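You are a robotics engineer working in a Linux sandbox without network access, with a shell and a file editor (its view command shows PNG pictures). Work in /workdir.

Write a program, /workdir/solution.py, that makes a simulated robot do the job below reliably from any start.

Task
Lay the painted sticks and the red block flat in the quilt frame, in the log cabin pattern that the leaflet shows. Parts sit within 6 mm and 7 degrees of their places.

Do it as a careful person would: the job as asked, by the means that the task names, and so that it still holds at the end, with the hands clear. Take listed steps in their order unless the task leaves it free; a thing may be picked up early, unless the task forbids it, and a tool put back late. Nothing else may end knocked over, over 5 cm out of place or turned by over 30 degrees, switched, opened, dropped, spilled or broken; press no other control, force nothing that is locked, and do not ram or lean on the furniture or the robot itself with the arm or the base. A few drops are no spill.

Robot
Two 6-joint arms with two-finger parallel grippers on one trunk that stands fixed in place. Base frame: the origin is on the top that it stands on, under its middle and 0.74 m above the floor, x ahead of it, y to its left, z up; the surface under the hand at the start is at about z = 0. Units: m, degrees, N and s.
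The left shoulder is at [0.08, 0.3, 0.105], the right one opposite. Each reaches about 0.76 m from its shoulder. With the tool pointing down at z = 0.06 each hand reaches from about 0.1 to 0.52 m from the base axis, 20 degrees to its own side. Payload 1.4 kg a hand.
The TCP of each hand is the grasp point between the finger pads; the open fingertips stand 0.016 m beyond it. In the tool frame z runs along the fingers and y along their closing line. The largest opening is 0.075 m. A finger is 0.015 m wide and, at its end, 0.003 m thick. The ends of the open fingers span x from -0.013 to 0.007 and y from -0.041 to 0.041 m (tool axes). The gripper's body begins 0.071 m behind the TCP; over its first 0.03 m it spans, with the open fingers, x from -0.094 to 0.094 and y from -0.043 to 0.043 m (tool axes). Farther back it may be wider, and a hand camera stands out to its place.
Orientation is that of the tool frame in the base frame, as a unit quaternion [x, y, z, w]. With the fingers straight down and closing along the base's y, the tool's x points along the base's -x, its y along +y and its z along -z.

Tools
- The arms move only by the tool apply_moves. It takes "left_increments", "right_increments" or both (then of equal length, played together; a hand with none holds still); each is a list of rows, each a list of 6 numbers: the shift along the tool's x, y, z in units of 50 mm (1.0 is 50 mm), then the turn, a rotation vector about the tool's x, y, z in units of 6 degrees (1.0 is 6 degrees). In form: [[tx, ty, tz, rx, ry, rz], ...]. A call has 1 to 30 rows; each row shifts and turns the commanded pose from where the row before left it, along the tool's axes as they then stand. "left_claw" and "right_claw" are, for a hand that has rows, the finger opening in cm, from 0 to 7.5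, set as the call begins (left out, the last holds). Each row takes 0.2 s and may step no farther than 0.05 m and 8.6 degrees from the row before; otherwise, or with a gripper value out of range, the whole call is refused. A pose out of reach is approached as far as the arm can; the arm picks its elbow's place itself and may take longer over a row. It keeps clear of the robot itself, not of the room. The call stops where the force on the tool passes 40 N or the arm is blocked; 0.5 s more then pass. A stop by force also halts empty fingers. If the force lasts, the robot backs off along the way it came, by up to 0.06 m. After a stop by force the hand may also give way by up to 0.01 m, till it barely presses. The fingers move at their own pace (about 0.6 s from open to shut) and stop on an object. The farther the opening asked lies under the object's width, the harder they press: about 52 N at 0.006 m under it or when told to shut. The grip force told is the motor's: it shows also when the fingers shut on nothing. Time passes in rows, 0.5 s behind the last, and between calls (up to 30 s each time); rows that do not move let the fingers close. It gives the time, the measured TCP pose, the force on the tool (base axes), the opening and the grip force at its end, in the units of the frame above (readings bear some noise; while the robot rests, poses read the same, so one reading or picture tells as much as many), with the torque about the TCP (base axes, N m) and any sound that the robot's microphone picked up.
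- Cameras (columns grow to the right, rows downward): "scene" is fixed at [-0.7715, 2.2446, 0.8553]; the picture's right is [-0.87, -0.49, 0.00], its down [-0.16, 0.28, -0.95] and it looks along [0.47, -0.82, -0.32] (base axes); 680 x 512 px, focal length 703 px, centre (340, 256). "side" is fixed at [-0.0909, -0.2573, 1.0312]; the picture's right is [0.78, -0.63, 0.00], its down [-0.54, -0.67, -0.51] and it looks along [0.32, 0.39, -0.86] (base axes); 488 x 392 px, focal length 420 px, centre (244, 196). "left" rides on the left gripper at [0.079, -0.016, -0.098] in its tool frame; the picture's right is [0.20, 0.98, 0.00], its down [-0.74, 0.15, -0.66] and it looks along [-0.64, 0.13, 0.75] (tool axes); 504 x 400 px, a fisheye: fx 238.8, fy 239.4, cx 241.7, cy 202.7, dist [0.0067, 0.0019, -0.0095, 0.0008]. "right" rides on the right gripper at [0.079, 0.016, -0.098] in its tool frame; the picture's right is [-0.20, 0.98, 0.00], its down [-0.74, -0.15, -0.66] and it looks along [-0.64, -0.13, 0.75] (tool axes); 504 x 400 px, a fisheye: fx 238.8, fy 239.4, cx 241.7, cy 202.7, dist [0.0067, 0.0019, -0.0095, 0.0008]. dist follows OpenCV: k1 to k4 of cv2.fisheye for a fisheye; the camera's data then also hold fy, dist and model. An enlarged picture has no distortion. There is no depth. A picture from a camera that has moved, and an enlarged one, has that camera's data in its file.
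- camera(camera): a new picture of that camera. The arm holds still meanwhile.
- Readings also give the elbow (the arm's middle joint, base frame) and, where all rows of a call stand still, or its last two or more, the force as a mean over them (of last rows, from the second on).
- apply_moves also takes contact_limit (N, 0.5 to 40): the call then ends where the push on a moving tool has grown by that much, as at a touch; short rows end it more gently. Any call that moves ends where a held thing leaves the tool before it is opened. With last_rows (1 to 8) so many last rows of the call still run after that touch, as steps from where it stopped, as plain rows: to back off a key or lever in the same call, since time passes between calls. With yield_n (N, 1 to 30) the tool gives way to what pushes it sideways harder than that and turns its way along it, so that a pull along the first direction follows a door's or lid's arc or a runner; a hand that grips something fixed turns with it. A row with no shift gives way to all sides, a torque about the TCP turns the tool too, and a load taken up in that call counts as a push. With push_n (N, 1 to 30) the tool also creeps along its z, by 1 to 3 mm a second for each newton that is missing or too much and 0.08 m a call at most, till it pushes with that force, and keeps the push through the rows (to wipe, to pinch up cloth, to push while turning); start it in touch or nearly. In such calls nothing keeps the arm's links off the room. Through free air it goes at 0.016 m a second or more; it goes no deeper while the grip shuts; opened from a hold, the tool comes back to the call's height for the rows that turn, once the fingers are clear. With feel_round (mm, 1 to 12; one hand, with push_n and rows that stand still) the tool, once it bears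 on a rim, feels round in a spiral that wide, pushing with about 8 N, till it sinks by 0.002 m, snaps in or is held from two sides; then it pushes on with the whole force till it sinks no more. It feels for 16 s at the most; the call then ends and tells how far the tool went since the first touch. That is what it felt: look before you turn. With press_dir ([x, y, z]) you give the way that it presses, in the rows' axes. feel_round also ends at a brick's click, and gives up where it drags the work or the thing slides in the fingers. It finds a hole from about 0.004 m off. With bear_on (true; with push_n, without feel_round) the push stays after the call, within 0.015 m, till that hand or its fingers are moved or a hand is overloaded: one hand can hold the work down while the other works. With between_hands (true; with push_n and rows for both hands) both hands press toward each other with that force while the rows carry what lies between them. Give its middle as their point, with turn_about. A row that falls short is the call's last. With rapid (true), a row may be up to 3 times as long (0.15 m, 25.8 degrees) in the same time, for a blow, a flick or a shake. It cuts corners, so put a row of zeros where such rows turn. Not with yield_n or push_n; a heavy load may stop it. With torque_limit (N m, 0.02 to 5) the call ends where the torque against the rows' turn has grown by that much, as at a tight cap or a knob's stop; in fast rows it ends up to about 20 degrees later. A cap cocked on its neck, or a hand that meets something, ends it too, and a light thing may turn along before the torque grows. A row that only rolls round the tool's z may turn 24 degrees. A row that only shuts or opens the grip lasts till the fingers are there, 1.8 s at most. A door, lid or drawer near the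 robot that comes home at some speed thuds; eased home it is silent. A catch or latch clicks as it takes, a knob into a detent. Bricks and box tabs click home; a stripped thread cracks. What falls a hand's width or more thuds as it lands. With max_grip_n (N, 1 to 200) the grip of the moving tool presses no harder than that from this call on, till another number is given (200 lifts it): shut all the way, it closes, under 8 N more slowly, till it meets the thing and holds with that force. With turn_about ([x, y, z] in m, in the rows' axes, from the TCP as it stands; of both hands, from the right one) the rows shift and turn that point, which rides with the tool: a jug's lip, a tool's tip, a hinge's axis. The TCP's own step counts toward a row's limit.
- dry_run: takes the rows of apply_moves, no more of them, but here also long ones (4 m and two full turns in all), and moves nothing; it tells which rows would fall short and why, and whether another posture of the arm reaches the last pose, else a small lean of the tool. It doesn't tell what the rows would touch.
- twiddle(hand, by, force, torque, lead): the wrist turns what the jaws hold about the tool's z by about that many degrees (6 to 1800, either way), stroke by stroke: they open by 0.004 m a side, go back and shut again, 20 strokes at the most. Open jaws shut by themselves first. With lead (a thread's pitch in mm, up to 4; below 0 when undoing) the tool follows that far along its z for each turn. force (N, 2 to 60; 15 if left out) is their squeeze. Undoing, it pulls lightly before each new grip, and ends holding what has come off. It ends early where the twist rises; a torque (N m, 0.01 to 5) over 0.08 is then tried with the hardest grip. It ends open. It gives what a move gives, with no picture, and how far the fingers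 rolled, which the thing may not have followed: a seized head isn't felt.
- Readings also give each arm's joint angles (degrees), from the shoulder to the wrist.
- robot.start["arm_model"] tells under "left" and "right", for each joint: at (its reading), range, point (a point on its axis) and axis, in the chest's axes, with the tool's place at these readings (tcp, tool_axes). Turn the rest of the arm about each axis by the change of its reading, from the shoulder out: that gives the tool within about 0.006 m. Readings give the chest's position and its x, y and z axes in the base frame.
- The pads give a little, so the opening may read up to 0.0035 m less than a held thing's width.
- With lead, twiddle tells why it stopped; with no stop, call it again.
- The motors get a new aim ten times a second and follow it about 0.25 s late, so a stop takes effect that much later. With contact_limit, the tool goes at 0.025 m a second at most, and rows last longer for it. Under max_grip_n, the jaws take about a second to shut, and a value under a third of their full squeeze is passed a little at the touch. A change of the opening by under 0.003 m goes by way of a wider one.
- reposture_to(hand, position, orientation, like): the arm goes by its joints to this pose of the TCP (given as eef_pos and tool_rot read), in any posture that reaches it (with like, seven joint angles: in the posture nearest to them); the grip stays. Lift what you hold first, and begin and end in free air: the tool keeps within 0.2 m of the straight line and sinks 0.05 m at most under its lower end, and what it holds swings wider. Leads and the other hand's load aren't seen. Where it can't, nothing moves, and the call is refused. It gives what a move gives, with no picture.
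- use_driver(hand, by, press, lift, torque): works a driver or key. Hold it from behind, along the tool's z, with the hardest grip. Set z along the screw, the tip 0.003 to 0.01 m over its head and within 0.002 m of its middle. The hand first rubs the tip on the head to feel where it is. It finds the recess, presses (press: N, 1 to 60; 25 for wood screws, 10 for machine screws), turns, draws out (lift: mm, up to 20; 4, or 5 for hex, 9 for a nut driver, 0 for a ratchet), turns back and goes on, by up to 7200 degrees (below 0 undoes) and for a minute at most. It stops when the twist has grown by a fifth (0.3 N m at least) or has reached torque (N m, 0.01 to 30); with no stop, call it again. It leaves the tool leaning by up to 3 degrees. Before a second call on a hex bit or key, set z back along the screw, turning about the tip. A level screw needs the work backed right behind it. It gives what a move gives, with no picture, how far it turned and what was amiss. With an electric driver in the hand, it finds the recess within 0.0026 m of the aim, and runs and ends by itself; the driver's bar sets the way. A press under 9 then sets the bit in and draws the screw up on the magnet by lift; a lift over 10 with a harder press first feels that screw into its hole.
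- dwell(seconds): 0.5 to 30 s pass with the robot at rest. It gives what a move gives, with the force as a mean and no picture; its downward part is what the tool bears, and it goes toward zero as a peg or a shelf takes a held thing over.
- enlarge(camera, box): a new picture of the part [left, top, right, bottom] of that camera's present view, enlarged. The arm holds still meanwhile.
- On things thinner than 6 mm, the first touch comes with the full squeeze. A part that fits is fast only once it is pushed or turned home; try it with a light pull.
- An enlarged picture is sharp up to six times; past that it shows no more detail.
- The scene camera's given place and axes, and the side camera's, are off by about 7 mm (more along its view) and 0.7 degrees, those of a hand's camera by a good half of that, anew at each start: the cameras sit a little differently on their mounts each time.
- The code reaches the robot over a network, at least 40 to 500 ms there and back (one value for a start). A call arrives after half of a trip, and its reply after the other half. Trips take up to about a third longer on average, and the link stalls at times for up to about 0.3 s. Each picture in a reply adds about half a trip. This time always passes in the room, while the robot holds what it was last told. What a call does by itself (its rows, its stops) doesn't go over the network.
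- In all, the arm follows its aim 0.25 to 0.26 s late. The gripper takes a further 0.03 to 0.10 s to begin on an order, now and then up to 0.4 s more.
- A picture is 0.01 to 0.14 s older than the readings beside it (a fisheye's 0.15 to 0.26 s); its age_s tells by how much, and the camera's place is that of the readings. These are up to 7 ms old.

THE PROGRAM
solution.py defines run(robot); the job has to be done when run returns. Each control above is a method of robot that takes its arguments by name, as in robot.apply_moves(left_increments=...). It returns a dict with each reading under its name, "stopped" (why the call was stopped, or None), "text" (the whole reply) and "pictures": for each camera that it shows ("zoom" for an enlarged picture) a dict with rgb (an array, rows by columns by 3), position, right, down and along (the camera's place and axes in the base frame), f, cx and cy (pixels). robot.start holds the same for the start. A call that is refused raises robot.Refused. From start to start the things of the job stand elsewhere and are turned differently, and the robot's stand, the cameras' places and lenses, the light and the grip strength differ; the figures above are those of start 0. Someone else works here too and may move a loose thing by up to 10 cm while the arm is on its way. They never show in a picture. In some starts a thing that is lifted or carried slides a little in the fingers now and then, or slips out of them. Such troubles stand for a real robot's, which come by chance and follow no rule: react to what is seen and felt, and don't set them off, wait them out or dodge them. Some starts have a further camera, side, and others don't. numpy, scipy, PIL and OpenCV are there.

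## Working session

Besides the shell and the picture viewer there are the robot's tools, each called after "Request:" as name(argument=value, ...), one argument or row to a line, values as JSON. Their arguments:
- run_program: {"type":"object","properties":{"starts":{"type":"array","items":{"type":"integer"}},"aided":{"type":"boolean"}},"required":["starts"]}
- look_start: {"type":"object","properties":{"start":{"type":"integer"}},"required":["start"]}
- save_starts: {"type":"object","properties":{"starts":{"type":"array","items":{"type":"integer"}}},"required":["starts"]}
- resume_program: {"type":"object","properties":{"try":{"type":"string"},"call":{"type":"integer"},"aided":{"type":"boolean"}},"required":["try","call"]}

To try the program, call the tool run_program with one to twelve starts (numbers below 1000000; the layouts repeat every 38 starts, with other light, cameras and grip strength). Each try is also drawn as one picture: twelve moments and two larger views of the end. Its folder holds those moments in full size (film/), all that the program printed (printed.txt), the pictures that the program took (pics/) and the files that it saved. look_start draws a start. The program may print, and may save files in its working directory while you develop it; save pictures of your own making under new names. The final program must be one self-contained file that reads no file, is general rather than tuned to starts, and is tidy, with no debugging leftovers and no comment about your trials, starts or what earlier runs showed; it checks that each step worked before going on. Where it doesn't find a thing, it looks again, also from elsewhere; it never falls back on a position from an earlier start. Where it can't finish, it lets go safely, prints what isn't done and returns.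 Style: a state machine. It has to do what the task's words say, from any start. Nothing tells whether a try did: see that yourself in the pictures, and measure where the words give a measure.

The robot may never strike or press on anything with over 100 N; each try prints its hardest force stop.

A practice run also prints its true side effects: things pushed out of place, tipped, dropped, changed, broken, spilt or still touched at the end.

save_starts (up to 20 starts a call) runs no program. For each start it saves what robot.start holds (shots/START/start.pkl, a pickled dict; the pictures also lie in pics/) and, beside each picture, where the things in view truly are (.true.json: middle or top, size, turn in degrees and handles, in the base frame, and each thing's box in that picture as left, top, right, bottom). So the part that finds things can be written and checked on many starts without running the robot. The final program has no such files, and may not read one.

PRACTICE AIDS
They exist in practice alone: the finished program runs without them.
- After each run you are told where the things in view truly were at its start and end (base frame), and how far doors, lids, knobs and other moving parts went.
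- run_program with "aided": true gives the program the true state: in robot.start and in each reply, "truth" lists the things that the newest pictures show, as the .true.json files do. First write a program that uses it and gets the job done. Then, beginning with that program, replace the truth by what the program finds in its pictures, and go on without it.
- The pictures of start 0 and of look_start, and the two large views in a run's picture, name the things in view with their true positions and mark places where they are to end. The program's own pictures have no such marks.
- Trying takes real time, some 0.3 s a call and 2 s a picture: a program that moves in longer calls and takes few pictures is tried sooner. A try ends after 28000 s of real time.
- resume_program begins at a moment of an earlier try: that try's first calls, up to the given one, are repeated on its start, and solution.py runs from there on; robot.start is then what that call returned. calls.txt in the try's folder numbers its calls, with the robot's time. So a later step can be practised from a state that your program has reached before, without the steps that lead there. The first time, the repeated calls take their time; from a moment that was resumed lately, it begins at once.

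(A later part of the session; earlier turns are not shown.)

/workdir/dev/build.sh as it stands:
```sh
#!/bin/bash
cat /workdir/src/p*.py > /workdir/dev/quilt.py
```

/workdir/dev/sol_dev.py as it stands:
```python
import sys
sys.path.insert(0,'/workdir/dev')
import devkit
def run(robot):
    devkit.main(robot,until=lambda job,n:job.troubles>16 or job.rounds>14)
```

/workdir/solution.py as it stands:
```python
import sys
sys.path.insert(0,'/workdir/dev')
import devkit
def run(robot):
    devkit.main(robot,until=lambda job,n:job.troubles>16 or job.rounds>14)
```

```bash
cd /workdir; cat src/p40_vision.py src/p50_calibration.py
```

```text
# --------------------------------------------------------------------------- vision

def tone(colours):
    """Hue and brightness in a space where paints lie about one unit of noise wide."""
    lifted = np.asarray(colours, np.float32) + 0.06
    total = lifted.sum(-1)
    return np.stack([20 * (lifted[..., 0] - lifted[..., 2]) / total,
                     50 * lifted[..., 1] / total, 3.2 * np.log(total)], -1)


SWELL = 0.4
TONES = {paint: tone(colour) for paint, colour in PAINTS.items()}


def likeness(tones, outline):
    """How much tones look like an outline's paint; a silhouette takes in its shaded sides."""
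    gaps = tones - TONES[outline.paint]
    if outline.depth:
        gaps[..., 2] -= np.clip(gaps[..., 2], -1.8, 0.3)
        gaps[..., :2] *= 0.8
    return np.exp(-0.5 * (gaps ** 2).sum(-1))


def sample(image, pixels):
    """Values between the pixels; NaN outside the picture."""
    return cv2.remap(image, pixels.astype(np.float32), None, cv2.INTER_LINEAR,
                     borderMode=cv2.BORDER_CONSTANT, borderValue=(np.nan,) * 4)


def blocked(points, eye, solids):
    """Which points one of the boxes hides from the eye."""
    if not solids:
        return np.zeros(len(points), bool)
    poses, halves = (np.array(column)[:, None] for column in zip(*solids))
    start = (points - poses[..., :3, 3]) @ poses[:, 0, :3, :3]
    way = (eye - points) @ poses[:, 0, :3, :3] + 1e-9
    near, far = (-halves - start) / way, (halves - start) / way
    enter, leave = np.minimum(near, far).max(-1), np.maximum(near, far).min(-1)
    return ((np.maximum(enter, 0) < leave) & (enter < 1)).any(0)


class Lens:
    """A hand camera's fisheye."""

    def __init__(self, data):
        self.focal = np.array([data["f"], data.get("fy", data["f"])])
        self.centre = np.array([data["cx"], data["cy"]]) - 0.5
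        self.bend = np.r_[np.array(data["dist"])[::-1], 1.0]
        rows, columns = data["rgb"].shape[:2]
        self.all_rays = self.rays(np.stack(np.meshgrid(np.arange(columns), np.arange(rows)), -1))

    def project(self, points):
        radius = np.hypot(points[..., 0], points[..., 1]) + 1e-12
        angle = np.minimum(np.arctan2(radius, points[..., 2]), 1.5)
        scale = angle * np.polyval(self.bend, angle ** 2) / radius
        return points[..., :2] * scale[..., None] * self.focal + self.centre

    def rays(self, pixels):
        flat = (pixels - self.centre) / self.focal
        angle = radius = np.linalg.norm(flat, axis=-1, keepdims=True) + 1e-12
        for _ in range(4):
            angle = radius / np.polyval(self.bend, angle ** 2)
        return np.concatenate([flat * np.sin(angle) / radius, np.cos(angle)], -1)


@dataclass
class Fit:
    """Where a thing appears to be, and how well the picture bears that out."""

    pose: np.ndarray
    weight: np.ndarray
    pull: np.ndarray
    visible: np.ndarray
    support: np.ndarray
    least_share: float
    strain: float

    def good(self, sides=3, share=0.7):
        found = (self.visible > 0.25) & (self.support > 0.5 * self.visible)
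        return (np.any(found.reshape(-1, 4).sum(1) >= sides) and self.strain < 5
                and self.support.sum() >= share * self.visible.sum())

    def firm(self, share):
        """Whether edges were found both along and across the thing that fix its place on the table."""
        level = self.weight[np.ix_([0, 1, 5], [0, 1, 5])] * np.outer(*[(0.3 * MM, 0.3 * MM, 0.2 * DEG)] * 2)
        return np.linalg.eigvalsh(level).min() > 0.7 and self.strain < 5 and self.least_share > share


class Picture:
    """A hand camera's picture in the table's light, with the gripper blanked out."""

    def __init__(self, rgb, lens, camera, hidden):
        self.lens, self.camera = lens, camera
        colours = cv2.GaussianBlur(rgb.astype(np.float32), (0, 0), 0.5)
        colours[hidden] = np.nan
        self.colours = colours / self.table_grey(colours)
        self.tones = tone(self.colours)
        self.labels = None

    def table_grey(self, colours):
        spots = colours[::5, ::5].reshape(-1, 3)
        rays = self.lens.all_rays[::5, ::5].reshape(-1, 3) @ self.camera[:3, :3].T
        level = spots.mean(1)
        grey = (rays[:, 2] < -0.25) & (level > 60) & (np.ptp(spots, axis=1) < 0.16 * level)
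        grey &= 2 * spots[:, 1] < 1.045 * (spots[:, 0] + spots[:, 2])
        return np.median(spots[grey], 0) if grey.sum() > 40 else np.full(3, 140, np.float32)

    def project(self, points):
        return self.lens.project((points - self.camera[:3, 3]) @ self.camera[:3, :3])

    def share_of(self, paint):
        """For each pixel, how likely it is to show this paint rather than another."""
        odds = {name: np.exp(-1.5 * ((self.tones - known) ** 2).sum(-1)) for name, known in TONES.items()}
        return odds[paint] / (sum(odds.values()) + 1e-7)

    def blobs(self, paint, height):
        """Borders of the patches of one paint, laid on the level plane at this height."""
        if self.labels is None:
            gaps = [((self.tones - known) ** 2).sum(-1) for known in TONES.values()]
            self.labels = np.where(np.min(gaps, 0) < 6, np.argmin(gaps, 0), -1)
        mask = (self.labels == list(TONES).index(paint)).astype(np.uint8)
        mask = cv2.morphologyEx(mask, cv2.MORPH_OPEN, np.ones((3, 3)))
        for contour in cv2.findContours(mask, cv2.RETR_EXTERNAL, cv2.CHAIN_APPROX_NONE)[0]:
            rays = self.lens.all_rays[contour[:, 0, 1], contour[:, 0, 0]] @ self.camera[:3, :3].T
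            rays = rays[rays[:, 2] < -0.2]
            if len(rays) >= 20:
                yield self.camera[:2, 3] + rays[:, :2] * (height - self.camera[2, 3]) / rays[:, 2:]

    def agreement(self, thing, poses, margin):
        """For each pose, how well the paints lie just inside the outlines and not outside."""
        total = 0.0
        for outline in thing.outlines:
            points = outline.seen_from((inv(poses) @ self.camera)[:, :3, 3])[:, ::2]
            inside, outside = (
                likeness(sample(self.tones, self.project(carry(poses, points + step * outline.normals[::2]))), outline)
                for step in (-margin, margin))
            total = total + np.nan_to_num(inside - outside - 0.1).mean(-1)
        return total / len(thing.outlines)

    def guesses(self, thing, height, margin):
        """Poses that set one of the thing's outlines into a corner of a patch of its paint."""
        turns = turn(2, np.arange(0, thing.period - 1e-6, 4 * DEG))
        for outline in [each for each in thing.outlines if each.centred]:
            for blob in self.blobs(outline.paint, height + outline.z):
                local = blob @ turns[:, :2, :2]
                low, high = local.min(1) + outline.half, local.max(1) - outline.half
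                fitting = np.flatnonzero((high - low > -0.6 * outline.half).all(1))
                if len(fitting) and np.ptp(local, axis=1).max() < 8 * outline.half.max():
                    xs, ys = np.stack([low, (low + high) / 2, high])[:, fitting].transpose(2, 0, 1)
                    poses = (turns[fitting] @ shift(xs[:, None], ys[None], height)).reshape(-1, 4, 4)
                    scores = self.agreement(thing, poses, margin)
                    yield scores.max(), poses[scores.argmax()]

    def edges(self, outline, pose, radius):
        """Offsets in pixels from the outline's points to the edges found, with their slopes."""
        local = outline.seen_from((inv(pose) @ self.camera)[:3, 3])
        points = carry(pose, local)
        pixels = self.project(points)
        slopes = np.stack([self.project(points + 1e-5 * axis) - pixels for axis in pose[:3, :3].T], -1) / 1e-5
        along = np.einsum("nij,nj->ni", slopes, np.cross(outline.normals, (0, 0, 1)))
        across = along[:, ::-1] * (1, -1) / (np.linalg.norm(along, axis=1, keepdims=True) + 1e-9)
        slopes = np.einsum("ni,nij->nj", across, slopes)
        outward = np.sign((slopes * outline.normals).sum(1))[:, None]
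        step = 1.0 if radius > 3 else 0.5
        steps = np.arange(-radius - 4 * step, radius + 4.5 * step, step)
        line = pixels[:, None] + steps[:, None] * (across * outward)[:, None]
        like = likeness(sample(self.tones, line), outline)
        inside, outside = (like[:, :-8] + like[:, 1:-7]) / 2, (like[:, 8:] + like[:, 7:-1]) / 2
        if radius > 3:
            score = (like[:, 2:-6] + inside - like[:, 6:-2] - outside) / 2
            least = 0.12
        else:
            colours = sample(self.colours, line)
            score = np.linalg.norm(colours[:, 5:-3] - colours[:, 3:-5], axis=-1) * (inside > 0.03)
            least = 0.05
        steps, rows = steps[4:-4], np.arange(len(points))
        visible = np.isfinite(inside + outside)[:, len(steps) // 2]
        best = np.nan_to_num(score * (1 - 0.3 * (steps / radius) ** 2)).argmax(1).clip(1, len(steps) - 2)
        before, peak, after = (score[rows, best + k] for k in (-1, 0, 1))
        part = 0.5 * (before - after) / np.minimum(before - 2 * peak + after, -1e-6)
        offsets = np.where((peak > least) & (np.abs(part) < 1), steps[best] + step * part, np.nan)
        slopes = slopes * outward
        return offsets, np.hstack([slopes, np.cross(local, slopes)]), visible

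    def fit(self, thing, guess, spread, reach, solids=()):
        """Draw the outlines onto the picture's edges, from a guess with this spread (6 values)."""
        prior = np.diag(1 / np.r_[spread, SWELL] ** 2)
        sides = np.concatenate([line.sides + 4 * k for k, line in enumerate(thing.outlines)])
        normals = np.vstack([line.normals for line in thing.outlines])
        play = np.concatenate([np.full(len(line.sides), 0 if line.centred else 0.8 * MM) for line in thing.outlines])
        radii = [round(reach * 0.65 ** k) for k in (0, 0, 1, 2, 3, 4, 5) if reach * 0.65 ** k > 3.5]
        pose = guess
        for radius in radii + [3, 2, 2]:
            found = [self.edges(outline, pose, radius) for outline in thing.outlines]
            offsets, slopes, visible = (np.concatenate(column) for column in zip(*found))
            if radius > 2:
                eye = self.camera[:3, 3]
                points = np.vstack([line.seen_from((inv(pose) @ self.camera)[:3, 3]) for line in thing.outlines])
                inner, outer = (carry(pose, points + step * normals + (0, 0, 3 * MM)) for step in (-1.5 * MM, 1.5 * MM))
                own = thing.solids(pose) if len(thing.boxes) > 1 else []
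                hidden = blocked(inner, eye, [*solids, *own]) | blocked(outer, eye, solids)
            visible &= ~hidden
            used = visible & np.isfinite(offsets)
            # Blur makes a thing look a little fatter or thinner all round; that is a seventh unknown.
            offsets, slopes = offsets[used], np.c_[slopes[used], np.ones(used.sum())]
            drift, change = np.r_[to_vector(inv(guess) @ pose), 0], np.zeros(7)
            scale = radius / 4 if radius > 2 else 0.35
            noise = scale ** 2 * (1 + 0.1 * np.bincount(sides[used])[sides[used]])
            for wide in (3, 2, 1.5, 1, 1):
                trust = 1 / (1 + ((offsets - slopes @ change) / (wide * scale)) ** 2) / noise
                weight = slopes.T @ (slopes * trust[:, None])
                change = np.linalg.solve(weight + prior, slopes.T @ (trust * offsets) - prior @ drift)
            pose = pose @ from_vector(change[:6])
        misses = offsets - slopes @ change
        count = np.bincount(sides)
        weight = weight[:6, :6] - np.outer(weight[6, :6], weight[6, :6]) / (weight + prior)[6, 6]
        backed = np.abs(misses) < np.maximum(1, play[used] * np.linalg.norm(slopes[:, :3], axis=1))
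        across = (np.abs(normals[:, 1]) > 0.5).astype(int)
        return Fit(pose, weight, (slopes.T @ (trust * misses))[:6], np.bincount(sides, visible) / count,
                   np.bincount(sides[used], backed, len(count)) / count,
                   (np.bincount(across[used], backed, 2) / (np.bincount(across, visible) + 1)).min(),
                   np.abs((drift + change)[:6] / spread)[2:5].max())


def find_leaflet(shots):
    """The stand whose slanted face shows two rows of coloured panels within a plain margin."""
    up, across = grid([0.012, 0.03, 0.07, 0.112, 0.128, 0.144, 0.158, 0.19, 0.23, 0.243, 0.28, 0.34],
                      np.outer([-1, 1], [0.05, 0.14, 0.178, 0.189, 0.199, 0.21, 0.25]).ravel())
    printed = (np.abs(across) < 0.195) & ((np.abs(up - 0.07) < 0.05) | (np.abs(up - 0.195) < 0.045))
    points = carry(LEAFLET_SLANT, np.c_[up, across, 0 * up])
    views = []
    for shot in shots:
        picture = shot.picture()
        coloured = np.minimum(np.linalg.norm(picture.tones[..., :2] - TONES["grey"][:2], axis=-1), 1)
        views.append((picture.lens, inv(picture.camera), cv2.blur(coloured, (3, 3))))
    best, spans = np.array([0.55, 0.0, 0.0]), np.array([0.15, 0.6, 12 * DEG])
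    for counts in [(9, 31, 3), (7, 7, 7), (7, 7, 5)]:
        places = best + np.stack(grid(*[np.linspace(-1, 1, count) for count in counts]), -1) * spans
        total, count = 0.0, 0.1
        for lens, to_camera, coloured in views:
            seen = sample(coloured, lens.project(carry(to_camera @ flat_pose(*places.T), points)))
            total, count = total + np.nan_to_num(seen), count + np.isfinite(seen)
        scores = (total / count) @ np.where(printed, 1 / printed.sum(), -1 / (~printed).sum())
        best, spans = places[scores.argmax()], 2 * spans / (np.array(counts) - 1)
    return make_leaflet(flat_pose(*best)) if scores.max() > 0.25 else None


def find_trays(shots):
    """The large green rectangles in a view from above that is pieced together from the pictures."""
    cell, corner = 3 * MM, np.array([0.0, -1.0])
    places = corner + cell * np.stack(np.meshgrid(np.arange(250), np.arange(667)), -1)
    points = np.dstack([places, np.full(places.shape[:2], TRAY_TOP - 3 * MM)])
    votes = np.zeros(places.shape[:2])
    for shot in shots:
        picture = shot.picture()
        warmth, green, _ = np.moveaxis(sample(picture.tones, picture.project(points)) - TONES["grey"], -1, 0)
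        weight = picture.camera[2, 3] ** 4 / ((points - picture.camera[:3, 3]) ** 2).sum(-1) ** 4
        plain = (np.abs(warmth) < 1.2) & (np.abs(green) < 2.2)
        votes += np.where(plain, weight * np.clip(green - 0.6, -0.5, 0.5), 0)
    mask = cv2.morphologyEx((votes > 0).astype(np.uint8), cv2.MORPH_OPEN, np.ones((3, 3)))
    trays = []
    for contour in cv2.findContours(mask, cv2.RETR_EXTERNAL, cv2.CHAIN_APPROX_NONE)[0]:
        centre, size, angle = cv2.minAreaRect(contour)
        if np.abs(cell * np.sort(size)[::-1] / 2 - TRAY_HALF).max() < 30 * MM:
            trays.append(make_tray(flat_pose(*corner + cell * np.array(centre), DEG * (angle + 90 * np.argmax(size)))))
    return trays


# --------------------------------------------------------------------------- calibration

# One finger in tool axes, from its inner face outward, and the housing behind both.
FINGER = MM * np.array([(7, 0, 16), (-5, 0, 16), (7, 3, 16), (-5, 3, 16), (10, 7, -13), (-30, 7, -13),
                        (14, 22, -52), (-30, 22, -52), (14, 0, -66), (-30, 0, -66), (14, 22, -66)])
HOUSING = MM * np.stack(grid((-20, 24), (-52, 0, 52), (-60, -150)), -1)
FINGER_APEX = MM * np.array([5.3, 1.7, 13.2])


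def both_fingers(points, opening):
    return (points + (0, opening / 2, 0)) * np.array([[(1, -1, 1)], [(1, 1, 1)]])


@dataclass
class Shot:
    """A picture with the arm's readings, each joint's last direction, the finger opening,
    and the boxes of the robot that may hide things."""

    model: "ArmModel"
    rgb: np.ndarray
    readings: np.ndarray
    trend: np.ndarray
    opening: float
    screens: list

    def picture(self):
        model = self.model
        camera = model.tool(self.readings, self.trend) @ model.mount()
        return Picture(self.rgb, model.lens, camera, model.blind_spot(self.opening))


class ArmModel:
    """Where an arm's tool and camera truly are, given its motors' readings."""

    ZEROS, MOUNT, SAG, PLAY, STAND = np.split(np.arange(29), [6, 12, 18, 24])
    USUAL = np.r_[np.zeros(12), DEG * np.array([0, 0.04, 0.04, 0.3, 0.45, 0]),
                  DEG * np.array([0.14, 0.04, 0.03, 0.03, 0.06, 0.14]), 0, 0, -3.5 * MM, 0, -0.85 * DEG]
    SPREAD = np.r_[DEG * np.array([0.7, 0.6, 1.2, 2.2, 2.2, 2.4]), [2.5 * MM] * 3, [0.3 * DEG] * 3,
                   DEG * np.array([0.01, 0.05, 0.2, 0.2, 0.3, 0.01]), [0.07 * DEG] * 6,
                   MM * np.array([7, 3, 2.5]), [0.25 * DEG] * 2]

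    def __init__(self, start, hand):
        data = start["pictures"][hand]
        self.kinematics, self.lens = Kinematics(start, hand), Lens(data)
        camera = make_pose(data["position"], np.c_[data["right"], data["down"], data["along"]])
        self.given_mount = inv(self.kinematics.forward(self.kinematics.read(start, hand))) @ camera
        self.errors = self.USUAL.copy()
        self.fingertips = None
        rows, columns = data["rgb"].shape[:2]
        self.size = rows, columns
        self.border = self.lens.all_rays[..., 2] < np.cos(61 * DEG)

    def stand(self, errors):
        ahead, left, lift, roll, pitch = np.moveaxis(errors[..., self.STAND], -1, 0)
        x, y = self.kinematics.base
        return shift(x + ahead, y + left, lift) @ turn(0, roll) @ turn(1, pitch) @ shift(-x, -y)

    def slack(self, joints, trend, errors):
        return (errors[..., self.ZEROS] + errors[..., self.SAG] * self.kinematics.load(joints)
                - errors[..., self.PLAY] * trend)

    def tool(self, readings, trend=0.0, errors=None):
        errors = self.errors if errors is None else errors
        return self.stand(errors) @ self.kinematics.forward(readings + self.slack(readings, trend, errors))

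    def mount(self, errors=None):
        return self.given_mount @ from_vector((self.errors if errors is None else errors)[..., self.MOUNT])

    def readings_for(self, pose):
        """The readings at which the tool truly has this pose."""
        joints = self.kinematics.inverse(inv(self.stand(self.errors)) @ pose)
        return joints - self.slack(joints - self.errors[self.ZEROS], 0.0, self.errors)

    def blind_spot(self, opening):
        """The pixels that the gripper may cover, and those outside the lens's circle."""
        mask = np.zeros(self.size, np.uint8)
        for points in (*both_fingers(FINGER, opening), HOUSING):
            pixels = self.lens.project(carry(inv(self.mount()), points))
            cv2.fillConvexPoly(mask, cv2.convexHull(np.round(pixels).astype(np.int32)), 1)
        margin = 7 if self.fingertips else 21
        return (cv2.dilate(mask, np.ones((margin, margin))) > 0) | self.border

    def tip_pixels(self, opening, errors):
        return self.lens.project(carry(inv(self.mount(errors)), both_fingers(FINGER_APEX, opening)[:, 0]))

    def find_fingertips(self, shots):
        """The open fingers are what stays dark in all pictures; note where their tips show."""
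        grey = np.percentile([shot.rgb.mean(2) / np.median(shot.rgb) for shot in shots], 70, axis=0)
        offsets = np.stack(np.meshgrid(*[np.arange(-26, 26, 0.25)] * 2), -1)
        opening, tips = shots[-1].opening, []
        for expected in self.tip_pixels(opening, self.errors):
            patch = sample(grey.astype(np.float32), expected + offsets)
            dark = patch < (patch.min() + np.median(patch[:40])) / 2
            _, labels, stats, _ = cv2.connectedComponentsWithStats(dark.astype(np.uint8))
            finger = offsets[labels == 1 + stats[1:, cv2.CC_STAT_AREA].argmax()]
            tips.append(expected + finger[finger[:, 1] < finger[:, 1].min() + 1].mean(0))
        self.fingertips = opening, np.array(tips)


class Sighting:
    """A flat-lying thing as one shot shows it, with the weight that each direction deserves."""

    NOISE = np.diag(np.r_[[0.3 * MM] * 3, [0.07 * DEG] * 3] ** 2)
    VAGUE = np.diag(np.r_[[30 * MM] * 3, [15 * DEG] * 3] ** -2.0)

    def __init__(self, thing, shot, picture, fit, height, score):
        self.thing, self.shot, self.pose, self.height = thing, shot, fit.pose, height
        self.range = np.linalg.norm(fit.pose[:3, 3] - picture.camera[:3, 3])
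        self.score, self.merit = score, score / self.range ** 2
        self.seen = inv(picture.camera) @ fit.pose
        covariance = np.linalg.inv(fit.weight + self.VAGUE)
        self.bias = covariance @ fit.pull
        lever = np.eye(6)
        lever[:3, 3:] = np.cross(np.eye(3), inv(self.seen)[:3, 3])
        self.root = np.linalg.cholesky(np.linalg.inv(covariance + lever @ self.NOISE @ lever.T)).T


def calibrate(models, sightings):
    """Solve the arms' errors: things lie flat, and mostly stay put from one sighting to the next."""
    size, count = len(ArmModel.USUAL), len(sightings)
    first = size * len(models)
    heights = np.array([each.height for each in sightings])
    seen, bias, root = (np.array([getattr(each, key) for each in sightings]) for key in ("seen", "bias", "root"))
    poses = np.array([each.shot.model.tool(each.shot.readings, each.shot.trend) @ each.shot.model.mount()
                      for each in sightings]) @ seen
    places = np.c_[poses[:, :2, 3], yaw_of(poses)]
    links, last = [], {}
    for index, each in enumerate(sightings):
        if each.thing in last:
            links.append((last[each.thing], index))
        last[each.thing] = index
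    nudges = 1e-5 * np.eye(size + 4, size + 3, -1)[:, None]
    for tolerance in (300, 100, 30, 15, 8, 5, 4, 4):
        normal, gradient = np.zeros((first + 3 * count,) * 2), np.zeros(first + 3 * count)

        def add(columns, slope, miss, limit=np.inf):
            trust = 1 / (1 + miss @ miss / limit ** 2) ** 2
            normal[np.ix_(columns, columns)] += trust * slope.T @ slope + 1e-3 * np.eye(len(columns))
            gradient[columns] += trust * slope.T @ miss

        for number, model in enumerate(models):
            own = number * size + np.arange(size)
            errors = model.errors + nudges[..., :size]
            add(own, np.diag(1 / model.SPREAD), (model.errors - model.USUAL) / model.SPREAD)
            if model.fingertips:
                opening, tips = model.fingertips
                misses = (model.tip_pixels(opening, errors[:size + 1, 0]) - tips).reshape(-1, 4) / 0.5
                add(own, (misses[1:] - misses[0]).T / 1e-5, misses[0])
            mine = [index for index, each in enumerate(sightings) if each.shot.model is model]
            if not mine:
                continue
            readings, trends = (np.array([getattr(sightings[index].shot, key) for index in mine])
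                                for key in ("readings", "trend"))
            cameras = model.tool(readings, trends, errors) @ model.mount(errors)
            flat = flat_pose(*np.moveaxis(places[mine] + nudges[..., size:], -1, 0), heights[mine])
            misses = np.einsum("nij,pnj->npi", root[mine], to_vector(inv(cameras @ seen[mine]) @ flat) - bias[mine])
            for index, miss in zip(mine, misses):
                add(np.r_[own, first + 3 * index + np.arange(3)], (miss[1:] - miss[0]).T / 1e-5, miss[0], 2 * tolerance)
        for before, after in links:
            scale = 1 / np.array([0.3 * MM, 0.3 * MM, 0.2 * DEG])
            moved = places[after] - places[before]
            moved[2] = wrap(moved[2], sightings[after].thing.period)
            add(first + np.add.outer([3 * before, 3 * after], np.arange(3)).ravel(),
                np.hstack([np.diag(-scale), np.diag(scale)]), moved * scale, tolerance)
        change = -np.linalg.solve(normal, gradient)
        for model, errors in zip(models, change[:first].reshape(-1, size)):
            model.errors = model.errors + errors
        places += change[first:].reshape(-1, 3)
    for each, place in zip(sightings, places):
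        each.pose = flat_pose(*place, each.height)
```

```bash
cd /workdir; cat src/p70_world.py src/p75_scout.py
```

```text
# --------------------------------------------------------------------------- the table

# Points on a finger's skin (from its inner face outward) and on the gripper's body and camera bracket.
FINGER_SKIN = MM * np.array([(x, y, z) for z, back, front, thick in [
    (16, -5, 7, 3), (11, -9, 7.5, 3.7), (6, -14, 8, 4.4), (-2, -21, 9, 5.5), (-13, -30, 10, 7),
    (-32, -30, 12, 14), (-52, -30, 14, 22)] for x in np.linspace(back, front, 4) for y in (0, thick)])
HAND_SKIN = MM * np.vstack([np.stack(grid(*axes), -1) for axes in [
    (np.linspace(-94, 10, 5), (-44, -22, 0, 22, 44), [-71]), ((-94, -42, 10), (-44, 44), (-110, -150)),
    ([45], (-20, 20), [-110])]])
# The ball that holds a hand's camera: its middle from the lens in tool axes, and its radius with a margin.
CAMERA_BALL = MM * np.array([1, 0, -23]), 28 * MM
FAR = 30 * MM
# The foot of the robot's trunk, and the mast that leans back from it.
TRUNK = [(turn(2, k * np.pi / 3), MM * np.array([54, 31, 100])) for k in range(3)] + [
    (shift(-0.012, 0, 0.1) @ turn(1, -18 * DEG) @ shift(z=0.3), np.array([0.03, 0.03, 0.3]))]


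def distances(points, solids, far=FAR):
    """Each point's distance from the nearest box, negative inside, and no more than far."""
    flat = points.reshape(-1, 3)
    nearest = np.full(len(flat), far)
    low, high = flat.min(0), flat.max(0)
    columns = flat.T.copy()
    for pose, half in solids:
        centre, extent = pose[:3, 3], np.abs(pose[:3, :3]) @ half + far
        if np.all(centre + extent > low) and np.all(centre - extent < high):
            near = np.flatnonzero(np.abs(columns[1] - centre[1]) < extent[1])
            for axis in (2, 0):
                near = near[np.abs(columns[axis, near] - centre[axis]) < extent[axis]]
            beyond = np.abs((flat[near] - centre) @ pose[:3, :3]) - half
            gap = np.linalg.norm(np.maximum(beyond, 0), axis=1) + np.minimum(beyond.max(1), 0)
            nearest[near] = np.minimum(nearest[near], gap)
    return nearest.reshape(points.shape[:-1])


def spine(part, count=9):
    """Points along the middle of a part; it reaches part.half[1] beyond them."""
    return np.outer(np.linspace(-1, 1, count), (part.half[0] - part.half[1] / 2, 0, 0))


class World:
    """What is known of the table: the things on it and the room that the hands have."""

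    def __init__(self, arms):
        self.arms, self.frame, self.parts = arms, make_frame(), make_parts()
        self.trays, self.leaflet, self.laid, self.frame_home = [], None, [], None
        tools = np.array([arm.tool[:3, 3] for arm in arms])
        self.start_area = np.array([tools.min(0), tools.max(0)]) + [(-0.11,), (0.11,)]

    def loose(self):
        return [part for part in self.parts if part not in self.laid]

    def things(self):
        return [thing for thing in (self.frame, self.leaflet, *self.trays, *self.loose())
                if thing and thing.pose is not None]

    def set_laid(self, parts):
        pose, self.laid, self.frame = self.frame.pose, parts, make_frame(parts)
        self.frame.pose = pose

    def offset(self, part, pose):
        """A pose's shift and turn from the part's slot, in the slot's axes."""
        offset = inv(self.frame.pose @ part.slot) @ pose
        return to_vector(offset @ turn(2, wrap(yaw_of(offset), part.period) - yaw_of(offset)))

    def in_lane(self, part, pose):
        """Whether the part is the next one, and lies so that pushing and pressing will get it home."""
        along, gap, height, _, _, yaw = self.offset(part, pose)
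        return (part is self.loose()[0] and abs(along) < 4 * MM and abs(yaw) < 12 * DEG and height < 14 * MM
                and -7 * MM < gap < self.leeway(part) + 4 * MM)

    def twins(self, part):
        """The other parts of the same paint whose places are known, each with its pose."""
        return [(other, self.frame.pose @ other.slot if other in self.laid else other.pose) for other in self.parts
                if other.paint == part.paint and other is not part and other.pose is not None]

    def on_table(self, points):
        """Which points lie where a part may be: ahead of the robot, and in or just beyond the open area."""
        return (points[:, 0] > 0) & (self.borders(points * (1, 1, 0) + (0, 0, 1)) > -0.08)

    def near_frame(self, place):
        return np.linalg.norm(place - self.frame.pose[:3, 3]) < 0.2

    def leeway(self, part):
        """How far from its wall a part can lie, with all parts before it in their slots."""
        ring, side = divmod(self.parts.index(part), 4)
        return 0.0 if part.is_block else (9 - 2 * ring - side // 2) * MODULE

    def floor(self, points):
        """The height that a part rests on at these points."""
        height = np.zeros(points.shape[:-1])
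        for thing, level in [(tray, TRAY_FLOOR) for tray in self.trays] + [(self.frame, FRAME_FLOOR)]:
            if thing.pose is not None:
                height = np.where(thing.covers(points), level, height)
        return height

    def thing_solids(self, *ignored):
        return [solid for thing in self.things() if thing not in ignored for solid in thing.solids()]

    def robot_solids(self, arm, guarded=False):
        """The robot's trunk and stands, and its other arm where that rests while this one works."""
        other, = (each for each in self.arms if each is not arm)
        links = [(pose, half + 25 * MM * guarded) for pose, half in other.link_solids(other.rest)]
        return TRUNK + arm.stand_solids(guarded) + other.stand_solids(guarded) + links

    def solids(self, arm, *ignored):
        """Everything that the arm must keep clear of."""
        return self.thing_solids(arm.held, *ignored) + self.robot_solids(arm, guarded=True)

    def borders(self, points):
        """How far points lie within the area that is known to be open: that round the things."""
        corners = np.vstack([self.start_area] + [
            carry(pose, box_corners(half)) + (0, side, 0) for thing in self.things()
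            for pose, half in thing.solids() for side in (-0.14, 0.14)])
        ahead = self.leaflet.pose[0, 3] + 0.2 if self.leaflet else self.start_area[1, 0]
        return np.min([points[..., 2], ahead - points[..., 0], points[..., 1] - corners[:, 1].min(),
                       corners[:, 1].max() - points[..., 1]], 0)

    def clearance(self, arm, readings, opening, *ignored):
        """The least gap between the arm and its surroundings, for each set of joint readings."""
        tools = arm.model.tool(readings)
        openings = np.broadcast_to(opening, len(readings))[:, None, None]
        fingers = (FINGER_SKIN + openings * (0, 0.5, 0))[:, None] * np.array([[(1, -1, 1)], [(1, 1, 1)]])
        _, elbow, forearm, wrist, _ = (frame[:, None, :3, 3] for frame in arm.kinematics.frames(readings))
        links = np.hstack([elbow + np.linspace(0, 1, 5)[:, None] * (forearm - elbow), wrist])
        bulges = np.vstack([np.eye(3), -np.eye(3)]) * 0.04
        groups = [(carry(tools, fingers.reshape(len(tools), -1, 3)), 0.0), (carry(tools, HAND_SKIN), 5 * MM),
                  ((links[:, :, None] + bulges).reshape(len(tools), -1, 3), 5 * MM)]
        points = np.hstack([group for group, _ in groups])
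        margins = np.concatenate([np.full(group.shape[1], margin) for group, margin in groups])
        solids = self.solids(arm, *ignored)
        gaps = np.minimum(distances(points, solids), self.borders(points)) - margins
        lowest = points[np.arange(len(points)), points[..., 2].argmin(1)]
        ball = carry(tools, [arm.model.given_mount[:3, 3] + CAMERA_BALL[0]])[:, 0]
        around = np.min([distances(ball, solids, 2 * FAR), self.borders(ball), ball[:, 2] - self.floor(ball)], 0)
        return np.min([gaps.min(1), lowest[:, 2] - self.floor(lowest), around - CAMERA_BALL[1]], 0)

    def room(self, arm, readings, opening):
        """The clearance, counting what the arm holds as well; that may droop."""
        gaps = self.clearance(arm, readings, opening)
        if arm.held:
            load = carry(arm.model.tool(readings) @ arm.hold, spine(arm.held))
            around = np.minimum(distances(load, self.solids(arm), 2 * FAR), self.borders(load))
            droop = 0.1 * np.linalg.norm(carry(arm.hold, spine(arm.held)), axis=1)
            gaps = np.minimum(gaps, (around - droop).min(1) - arm.held.half[1])
        return gaps

    def route(self, arm, goal):
        """Waypoints to the goal that keep the arm and its load clear of everything."""
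        start, tight = arm.readings, []
        detours = [[[], [arm.raised(end, 0.05)], [arm.raised(end, 0.04), arm.tucked(end)],
                    [arm.raised(end, 0.015), arm.tucked(end)],
                    [arm.raised(end, 0.03), arm.tucked(end), arm.tucked(end * (0.6, 1, 1, 1, 1, 0))]]
                   for end in (start, goal)]
        for first, last in sorted(itertools.product(range(5), repeat=2), key=sum):
            waypoints = np.array(detours[0][first] + detours[1][last][::-1] + [goal])
            path = subdivide(np.vstack([start, waypoints]), 14)
            gaps = self.room(arm, path, arm.opening)
            tips = arm.model.tool(path)[:, :3, 3]
            ends = [gaps[k] - 2 * MM + 0.15 * np.linalg.norm(tips - tips[k], axis=1) for k in (0, -1)]
            lack = (np.min(ends + [np.full(len(path), 16 * MM)], 0) - gaps).max()
            if lack <= 0 and arm.allows(waypoints):
                return waypoints
            if 0 < lack < 12 * MM:
                tight.append((lack, waypoints))
        for _, waypoints in sorted(tight, key=lambda way: way[0]):
            if arm.allows(waypoints):
                return waypoints
        raise NoWay(f"the {arm.hand} arm has no free way")


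# --------------------------------------------------------------------------- finding things

def spread(x, y, z, roll, pitch, yaw):
    """How unsure a guess is, in mm and degrees."""
    return np.r_[MM * np.array([x, y, z]), DEG * np.array([roll, pitch, yaw])]


def squared(part, hold):
    """A part's pose in the tool, with y across the pads, once they have centred it and turned it flat."""
    if part.is_block and abs(hold[1, 0]) > abs(hold[1, 1]):
        hold = hold @ turn(2, np.pi / 2)
    side = hold[:3, 1] * np.sign(hold[1, 1])
    out = from_vector(np.r_[0, 0, 0, np.cross(side, (0, 1, 0))]) @ hold
    out[1, 3] = 0.0
    return out


def mean_of(values, weights):
    """The weighted mean of each row's finite values."""
    weights = weights * np.isfinite(values)
    return (np.nan_to_num(values) * weights).sum(-1) / (weights.sum(-1) + 1e-6)


def median_of(values, weights):
    order = np.argsort(values)
    return values[order[np.searchsorted(np.cumsum(weights[order]), weights.sum() / 2)]]


class Scout:
    """Turns pictures into beliefs about where the things are."""

    def __init__(self, world):
        self.world = world

    def sight_frame(self, shot, picture, rough=False):
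        """Search the whole picture for the frame."""
        frame = self.world.frame
        guesses = [guess for guess in picture.guesses(frame, 0.0, 6 * MM) if guess[0] > 0.05]
        for score, guess in sorted(guesses, key=lambda guess: -guess[0])[:2]:
            if np.linalg.norm(guess[:3, 3] - picture.camera[:3, 3]) < 0.55 and guess[0, 3] < 0.5:
                doubt, reach = (spread(40, 40, 25, 4, 4, 8), 40) if rough else (spread(20, 20, 3, 0.8, 0.8, 5), 15)
                fit = picture.fit(frame, guess, doubt, reach, shot.screens + self.held_solids())
                if fit.firm(0.55) if self.world.laid else fit.good():
                    return Sighting(frame, shot, picture, fit, 0.0, score)

    def held_solids(self):
        return [solid for arm in self.world.arms if arm.held for solid in arm.held.solids(arm.tool @ arm.hold)]

    def place_frame(self, pose, heading=0.0):
        """Believe in this pose of the frame; while it is empty, any side may be taken for the first."""
        world = self.world
        world.frame.pose = pose @ turn(2, heading + wrap(yaw_of(pose) - heading, world.frame.period) - yaw_of(pose))
        if world.frame_home is None or np.abs(to_vector(inv(world.frame_home) @ world.frame.pose)[:2]).max() > 0.03:
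            world.frame_home = world.frame.pose

    def track_frame(self, shot, picture):
        """Refresh the frame's pose; tells whether the picture shows it well enough."""
        world = self.world
        guess = flat_pose(*world.frame.pose[:2, 3], yaw_of(world.frame.pose))
        others = world.thing_solids(world.frame, *[arm.held for arm in world.arms]) + self.held_solids()
        fit = picture.fit(world.frame, guess, spread(6, 6, 1.2, 0.5, 0.5, 3), 12, shot.screens + others)
        found = fit if fit.firm(0.62) else self.sight_frame(shot, picture) or fit.firm(0.45) and fit
        if found:
            self.place_frame(found.pose, yaw_of(guess))
        return bool(found)

    def refine_tray(self, tray, shots):
        """Move a tray to where most of the close views show its rim."""
        views = [(shot, shot.picture()) for shot in shots]
        for reach in (16, 8):
            fits = [picture.fit(tray, tray.pose, spread(8, 8, 0.6, 0.2, 0.2, 2), reach, shot.screens)
                    for shot, picture in views]
            moves = np.array([to_vector(inv(tray.pose) @ fit.pose) for fit in fits])
            weights = np.sqrt([np.abs(np.diag(fit.weight)) for fit in fits])
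            tray.pose = tray.pose @ flat_pose(*(median_of(moves[:, k], weights[:, k]) for k in (0, 1, 5)))

    def sight_parts(self, shot, picture, parts):
        """Search the whole picture for parts that lie flat; a patch counts for one part only."""
        world, eye, found = self.world, picture.camera[:3, 3], []
        screens = shot.screens + world.thing_solids(*world.trays, *world.parts)
        for part in parts:
            for score, guess in picture.guesses(part, part.rest + TRAY_FLOOR / 2, 2.5 * MM):
                if score < 0.12 or np.linalg.norm(guess[:3, 3] - eye) > 0.6:
                    continue
                height = part.rest + world.floor(guess[:3, 3])
                guess[:3, 3] += (guess[:3, 3] - eye) * (height - guess[2, 3]) / (guess[2, 3] + part.rest - eye[2])
                guess[2, 3] = height
                fit = picture.fit(part, guess, spread(4, 4, 2.5, 0.6, 0.6, 4), 5, screens)
                if any(laid.covers(fit.pose[:3, 3], world.frame.pose @ laid.slot) for laid in world.laid):
                    continue
                if part.paint == FLOOR_PAINT and world.frame.covers(fit.pose[:3, 3]):
                    continue
                if fit.good(4, 0.8) or fit.good(3, 0.7) and world.in_lane(part, fit.pose):
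                    score = picture.agreement(part, fit.pose[None], 2.5 * MM)[0] * fit.support.min()
                    found.append(Sighting(part, shot, picture, fit, height, max(score, 0.01)))
        return [each for each in found if not any(
            other.score > each.score and other.thing.paint == each.thing.paint
            and other.thing.covers(each.pose[:3, 3], other.pose) for other in found)]

    def believe(self, part):
        """Settle on the place that most of the part's sightings agree on; gives those sightings."""
        if not part.sightings:
            part.pose = None
            return []
        centres = np.array([each.pose[:3, 3] for each in part.sightings])
        agree = np.linalg.norm(centres[:, None] - centres, axis=-1) < 15 * MM
        votes = agree @ [each.merit for each in part.sightings]
        backers = list(itertools.compress(part.sightings, agree[votes.argmax()]))
        part.pose = max(backers, key=lambda each: each.merit).pose
        return backers

    def doubt(self, part):
        """Give up the place believed in."""
        backers = self.believe(part)
        part.sightings = [each for each in part.sightings if each not in backers]
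        self.believe(part)

    def scan(self, shot, picture):
        """Note all loose parts that the picture shows; what is seen from close by outweighs the past."""
        held = [arm.held for arm in self.world.arms]
        found = self.sight_parts(shot, picture, [part for part in self.world.loose() if part not in held])
        for sighting in found:
            for older in sighting.thing.sightings:
                older.merit *= 0.05 if sighting.range < 0.3 else 0.7
            sighting.thing.sightings.append(sighting)
            sighting.thing.askew = False
            self.believe(sighting.thing)
        return [sighting.thing for sighting in found]

    def track_part(self, shot, picture, part, guess):
        """Look for the part close to a guess; tells whether it is there."""
        others = shot.screens + self.world.thing_solids(part)
        fit = picture.fit(part, guess, spread(3, 3, 2, 1, 1, 3), 7, others)
        found = fit.good(3, 0.7) or fit.good(2, 0.85) and part.paint == DARK_PAINT
        if found:
            part.pose = fit.pose
        return found

    def match(self, part, poses, views):
        """How well the part's box in each pose fits its paint in all views, and keeps out of other things."""
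        edges = np.array([signs for signs in itertools.product((-1, 0, 1), repeat=3) if np.count_nonzero(signs) == 2])
        signs = np.repeat(edges, 6, 0)
        unit = signs + (signs == 0) * np.tile(np.linspace(-0.9, 0.9, 6), len(edges))[:, None]
        inner, outer = (carry(poses, unit * part.half + signs * step) for step in (-2.5 * MM, 2.5 * MM))
        lit = np.where((poses[:, None, 2, :3] * signs).max(-1) > 0.6, 1, 0.1)
        total, weight = 0.0, 4.0
        for picture, paint in views:
            eyes = (inv(poses) @ picture.camera)[:, None, :3, 3]
            rim = (signs * eyes > part.half).sum(-1) == 1
            inside, outside = (sample(paint, picture.project(points)) for points in (inner, outer))
            near = np.isfinite(inside).mean(1) ** 2 / (eyes[:, 0] ** 2).sum(-1)
            total = total + near * (mean_of(inside, lit) - mean_of(outside, rim))
            weight = weight + near
        sunk = np.minimum(distances(inner, self.world.thing_solids(part), 0.0), inner[..., 2] - self.world.floor(inner))
        return total / weight + 100 * sunk.mean(1) + 20 * sunk.min(1)

    def hunt(self, part, views, misses, random):
        """Find the part in several views however it lies, by breeding poses from its patches of paint.
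        Places that have proved empty are left out, and the frame unless the part has been near it.
        Gives the best match and its pose."""
        poses = np.reshape([pose for _, picture in views for height in (12 * MM, 30 * MM)
                            for score, pose in picture.guesses(part, height, 2.5 * MM) if score > 0.03], (-1, 4, 4))
        poses = poses[self.world.on_table(poses[:, :3, 3])]
        for place in misses:
            poses = poses[np.linalg.norm(poses[:, :3, 3] - place, axis=1) > 0.04]
        if not self.world.near_frame(part.last_place):
            poses = poses[~self.world.frame.covers(poses[:, :3, 3])]
        if not len(poses):
            return 0.0, None
        views = [(picture, picture.share_of(part.paint)) for _, picture in views]
        for twin, place in self.world.twins(part):
            skin = carry(place, (spine(twin)[:, None] + box_corners(np.full(3, twin.half[1] + 2 * MM))).reshape(-1, 3))
            for picture, paint in views:
                cv2.fillConvexPoly(paint, cv2.convexHull(picture.project(skin).astype(np.int32)), np.nan)
        scales = np.r_[6 * MM, 6 * MM, 6 * MM, 12 * MM / part.half[[1, 0]], 4 * MM / part.half[0]]
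        for keep, scale in zip(np.geomspace(200, 8, 12).astype(int), np.geomspace(1, 0.1, 12)):
            steps = scale * scales * random.normal(size=(1500, 6)) * (random.random((1500, 6)) < 0.7)
            poses = np.vstack([poses, poses[random.integers(len(poses), size=len(steps))] @ from_vector(steps)])
            matches = self.match(part, poses, views)
            poses = poses[np.argsort(-matches)[:keep]]
        alike = poses[0] @ turn(0, np.arange(0, 2 * np.pi, np.pi if part.is_block else np.pi / 2))
        return matches.max(), alike[alike[:, 2, 2].argmax()]

    def paint_in_slots(self, picture):
        """For some spots (columns) on each part's slot (rows), whether the part's paint shows there."""
        shown = []
        for part in self.world.parts:
            spots = np.vstack([spine(part) + (0, side * (part.half[1] - 5 * MM), part.half[2]) for side in (-1, 1)])
            pixels = picture.project(carry(self.world.frame.pose @ part.slot, spots))
            shown.append(sample(picture.share_of(part.paint), pixels[None])[0] > 0.3)
        return np.array(shown)

    def track_hold(self, arm, picture):
        """Refresh how the held part sits in the fingers, where it may have slid or drooped."""
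        part, eye, guess = arm.held, picture.camera[:3, 3], arm.tool @ arm.hold
        outlines = [Outline(*part.half, part.paint, ROUNDING, depth) for depth in (0.0, SECTION)]
        shape = Thing(part.name, outlines, part.boxes)
        # Its edges cannot be told from its twin's; a small copy of that, close to the eye, blanks them out.
        twins = [(shift(*0.8 * (eye - pose[:3, 3])) @ pose, 0.2 * (twin.half + 3 * MM))
                 for twin, pose in self.world.twins(part)]
        fit = picture.fit(shape, guess, spread(3, 0.7, 0.7, 0.7, 0.6, 0.6), 6, twins)
        slid = picture.fit(shape, guess, spread(10, 1, 2, 1, 6, 1), 20, twins)
        if slid.good(3, 0.65) and slid.support.sum() > fit.support.sum() + 0.8:
            fit = slid
        if fit.good(2, 0.55):
            arm.hold = inv(arm.tool) @ fit.pose

    def view_quality(self, arm, readings, points, opening):
        """How well the camera shows each point (columns) from each posture (rows), from 0 to 1."""
        model = arm.model
        cameras = model.tool(readings) @ model.mount()
        pixels = model.lens.project(carry(inv(cameras), points))
        covered = cv2.dilate(model.blind_spot(opening).astype(np.float32), np.ones((9, 9)), borderValue=1)
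        rays = cameras[:, None, :3, 3] - points
        ranges = np.linalg.norm(rays, axis=-1)
        return (sample(covered, pixels) < 0.5) * np.minimum(0.25 / ranges, 1) * np.sqrt(np.abs(rays[..., 2]) / ranges)
```

```bash
cd /workdir/dev && ./build.sh && python -c "import quilt" && cp sol_dev.py ../solution.py && df -h /workdir | tail -1 && du -sh /workdir/runs
```

```text
/dev/vda        252G   19G   63G  23% /
17G	/workdir/runs
```

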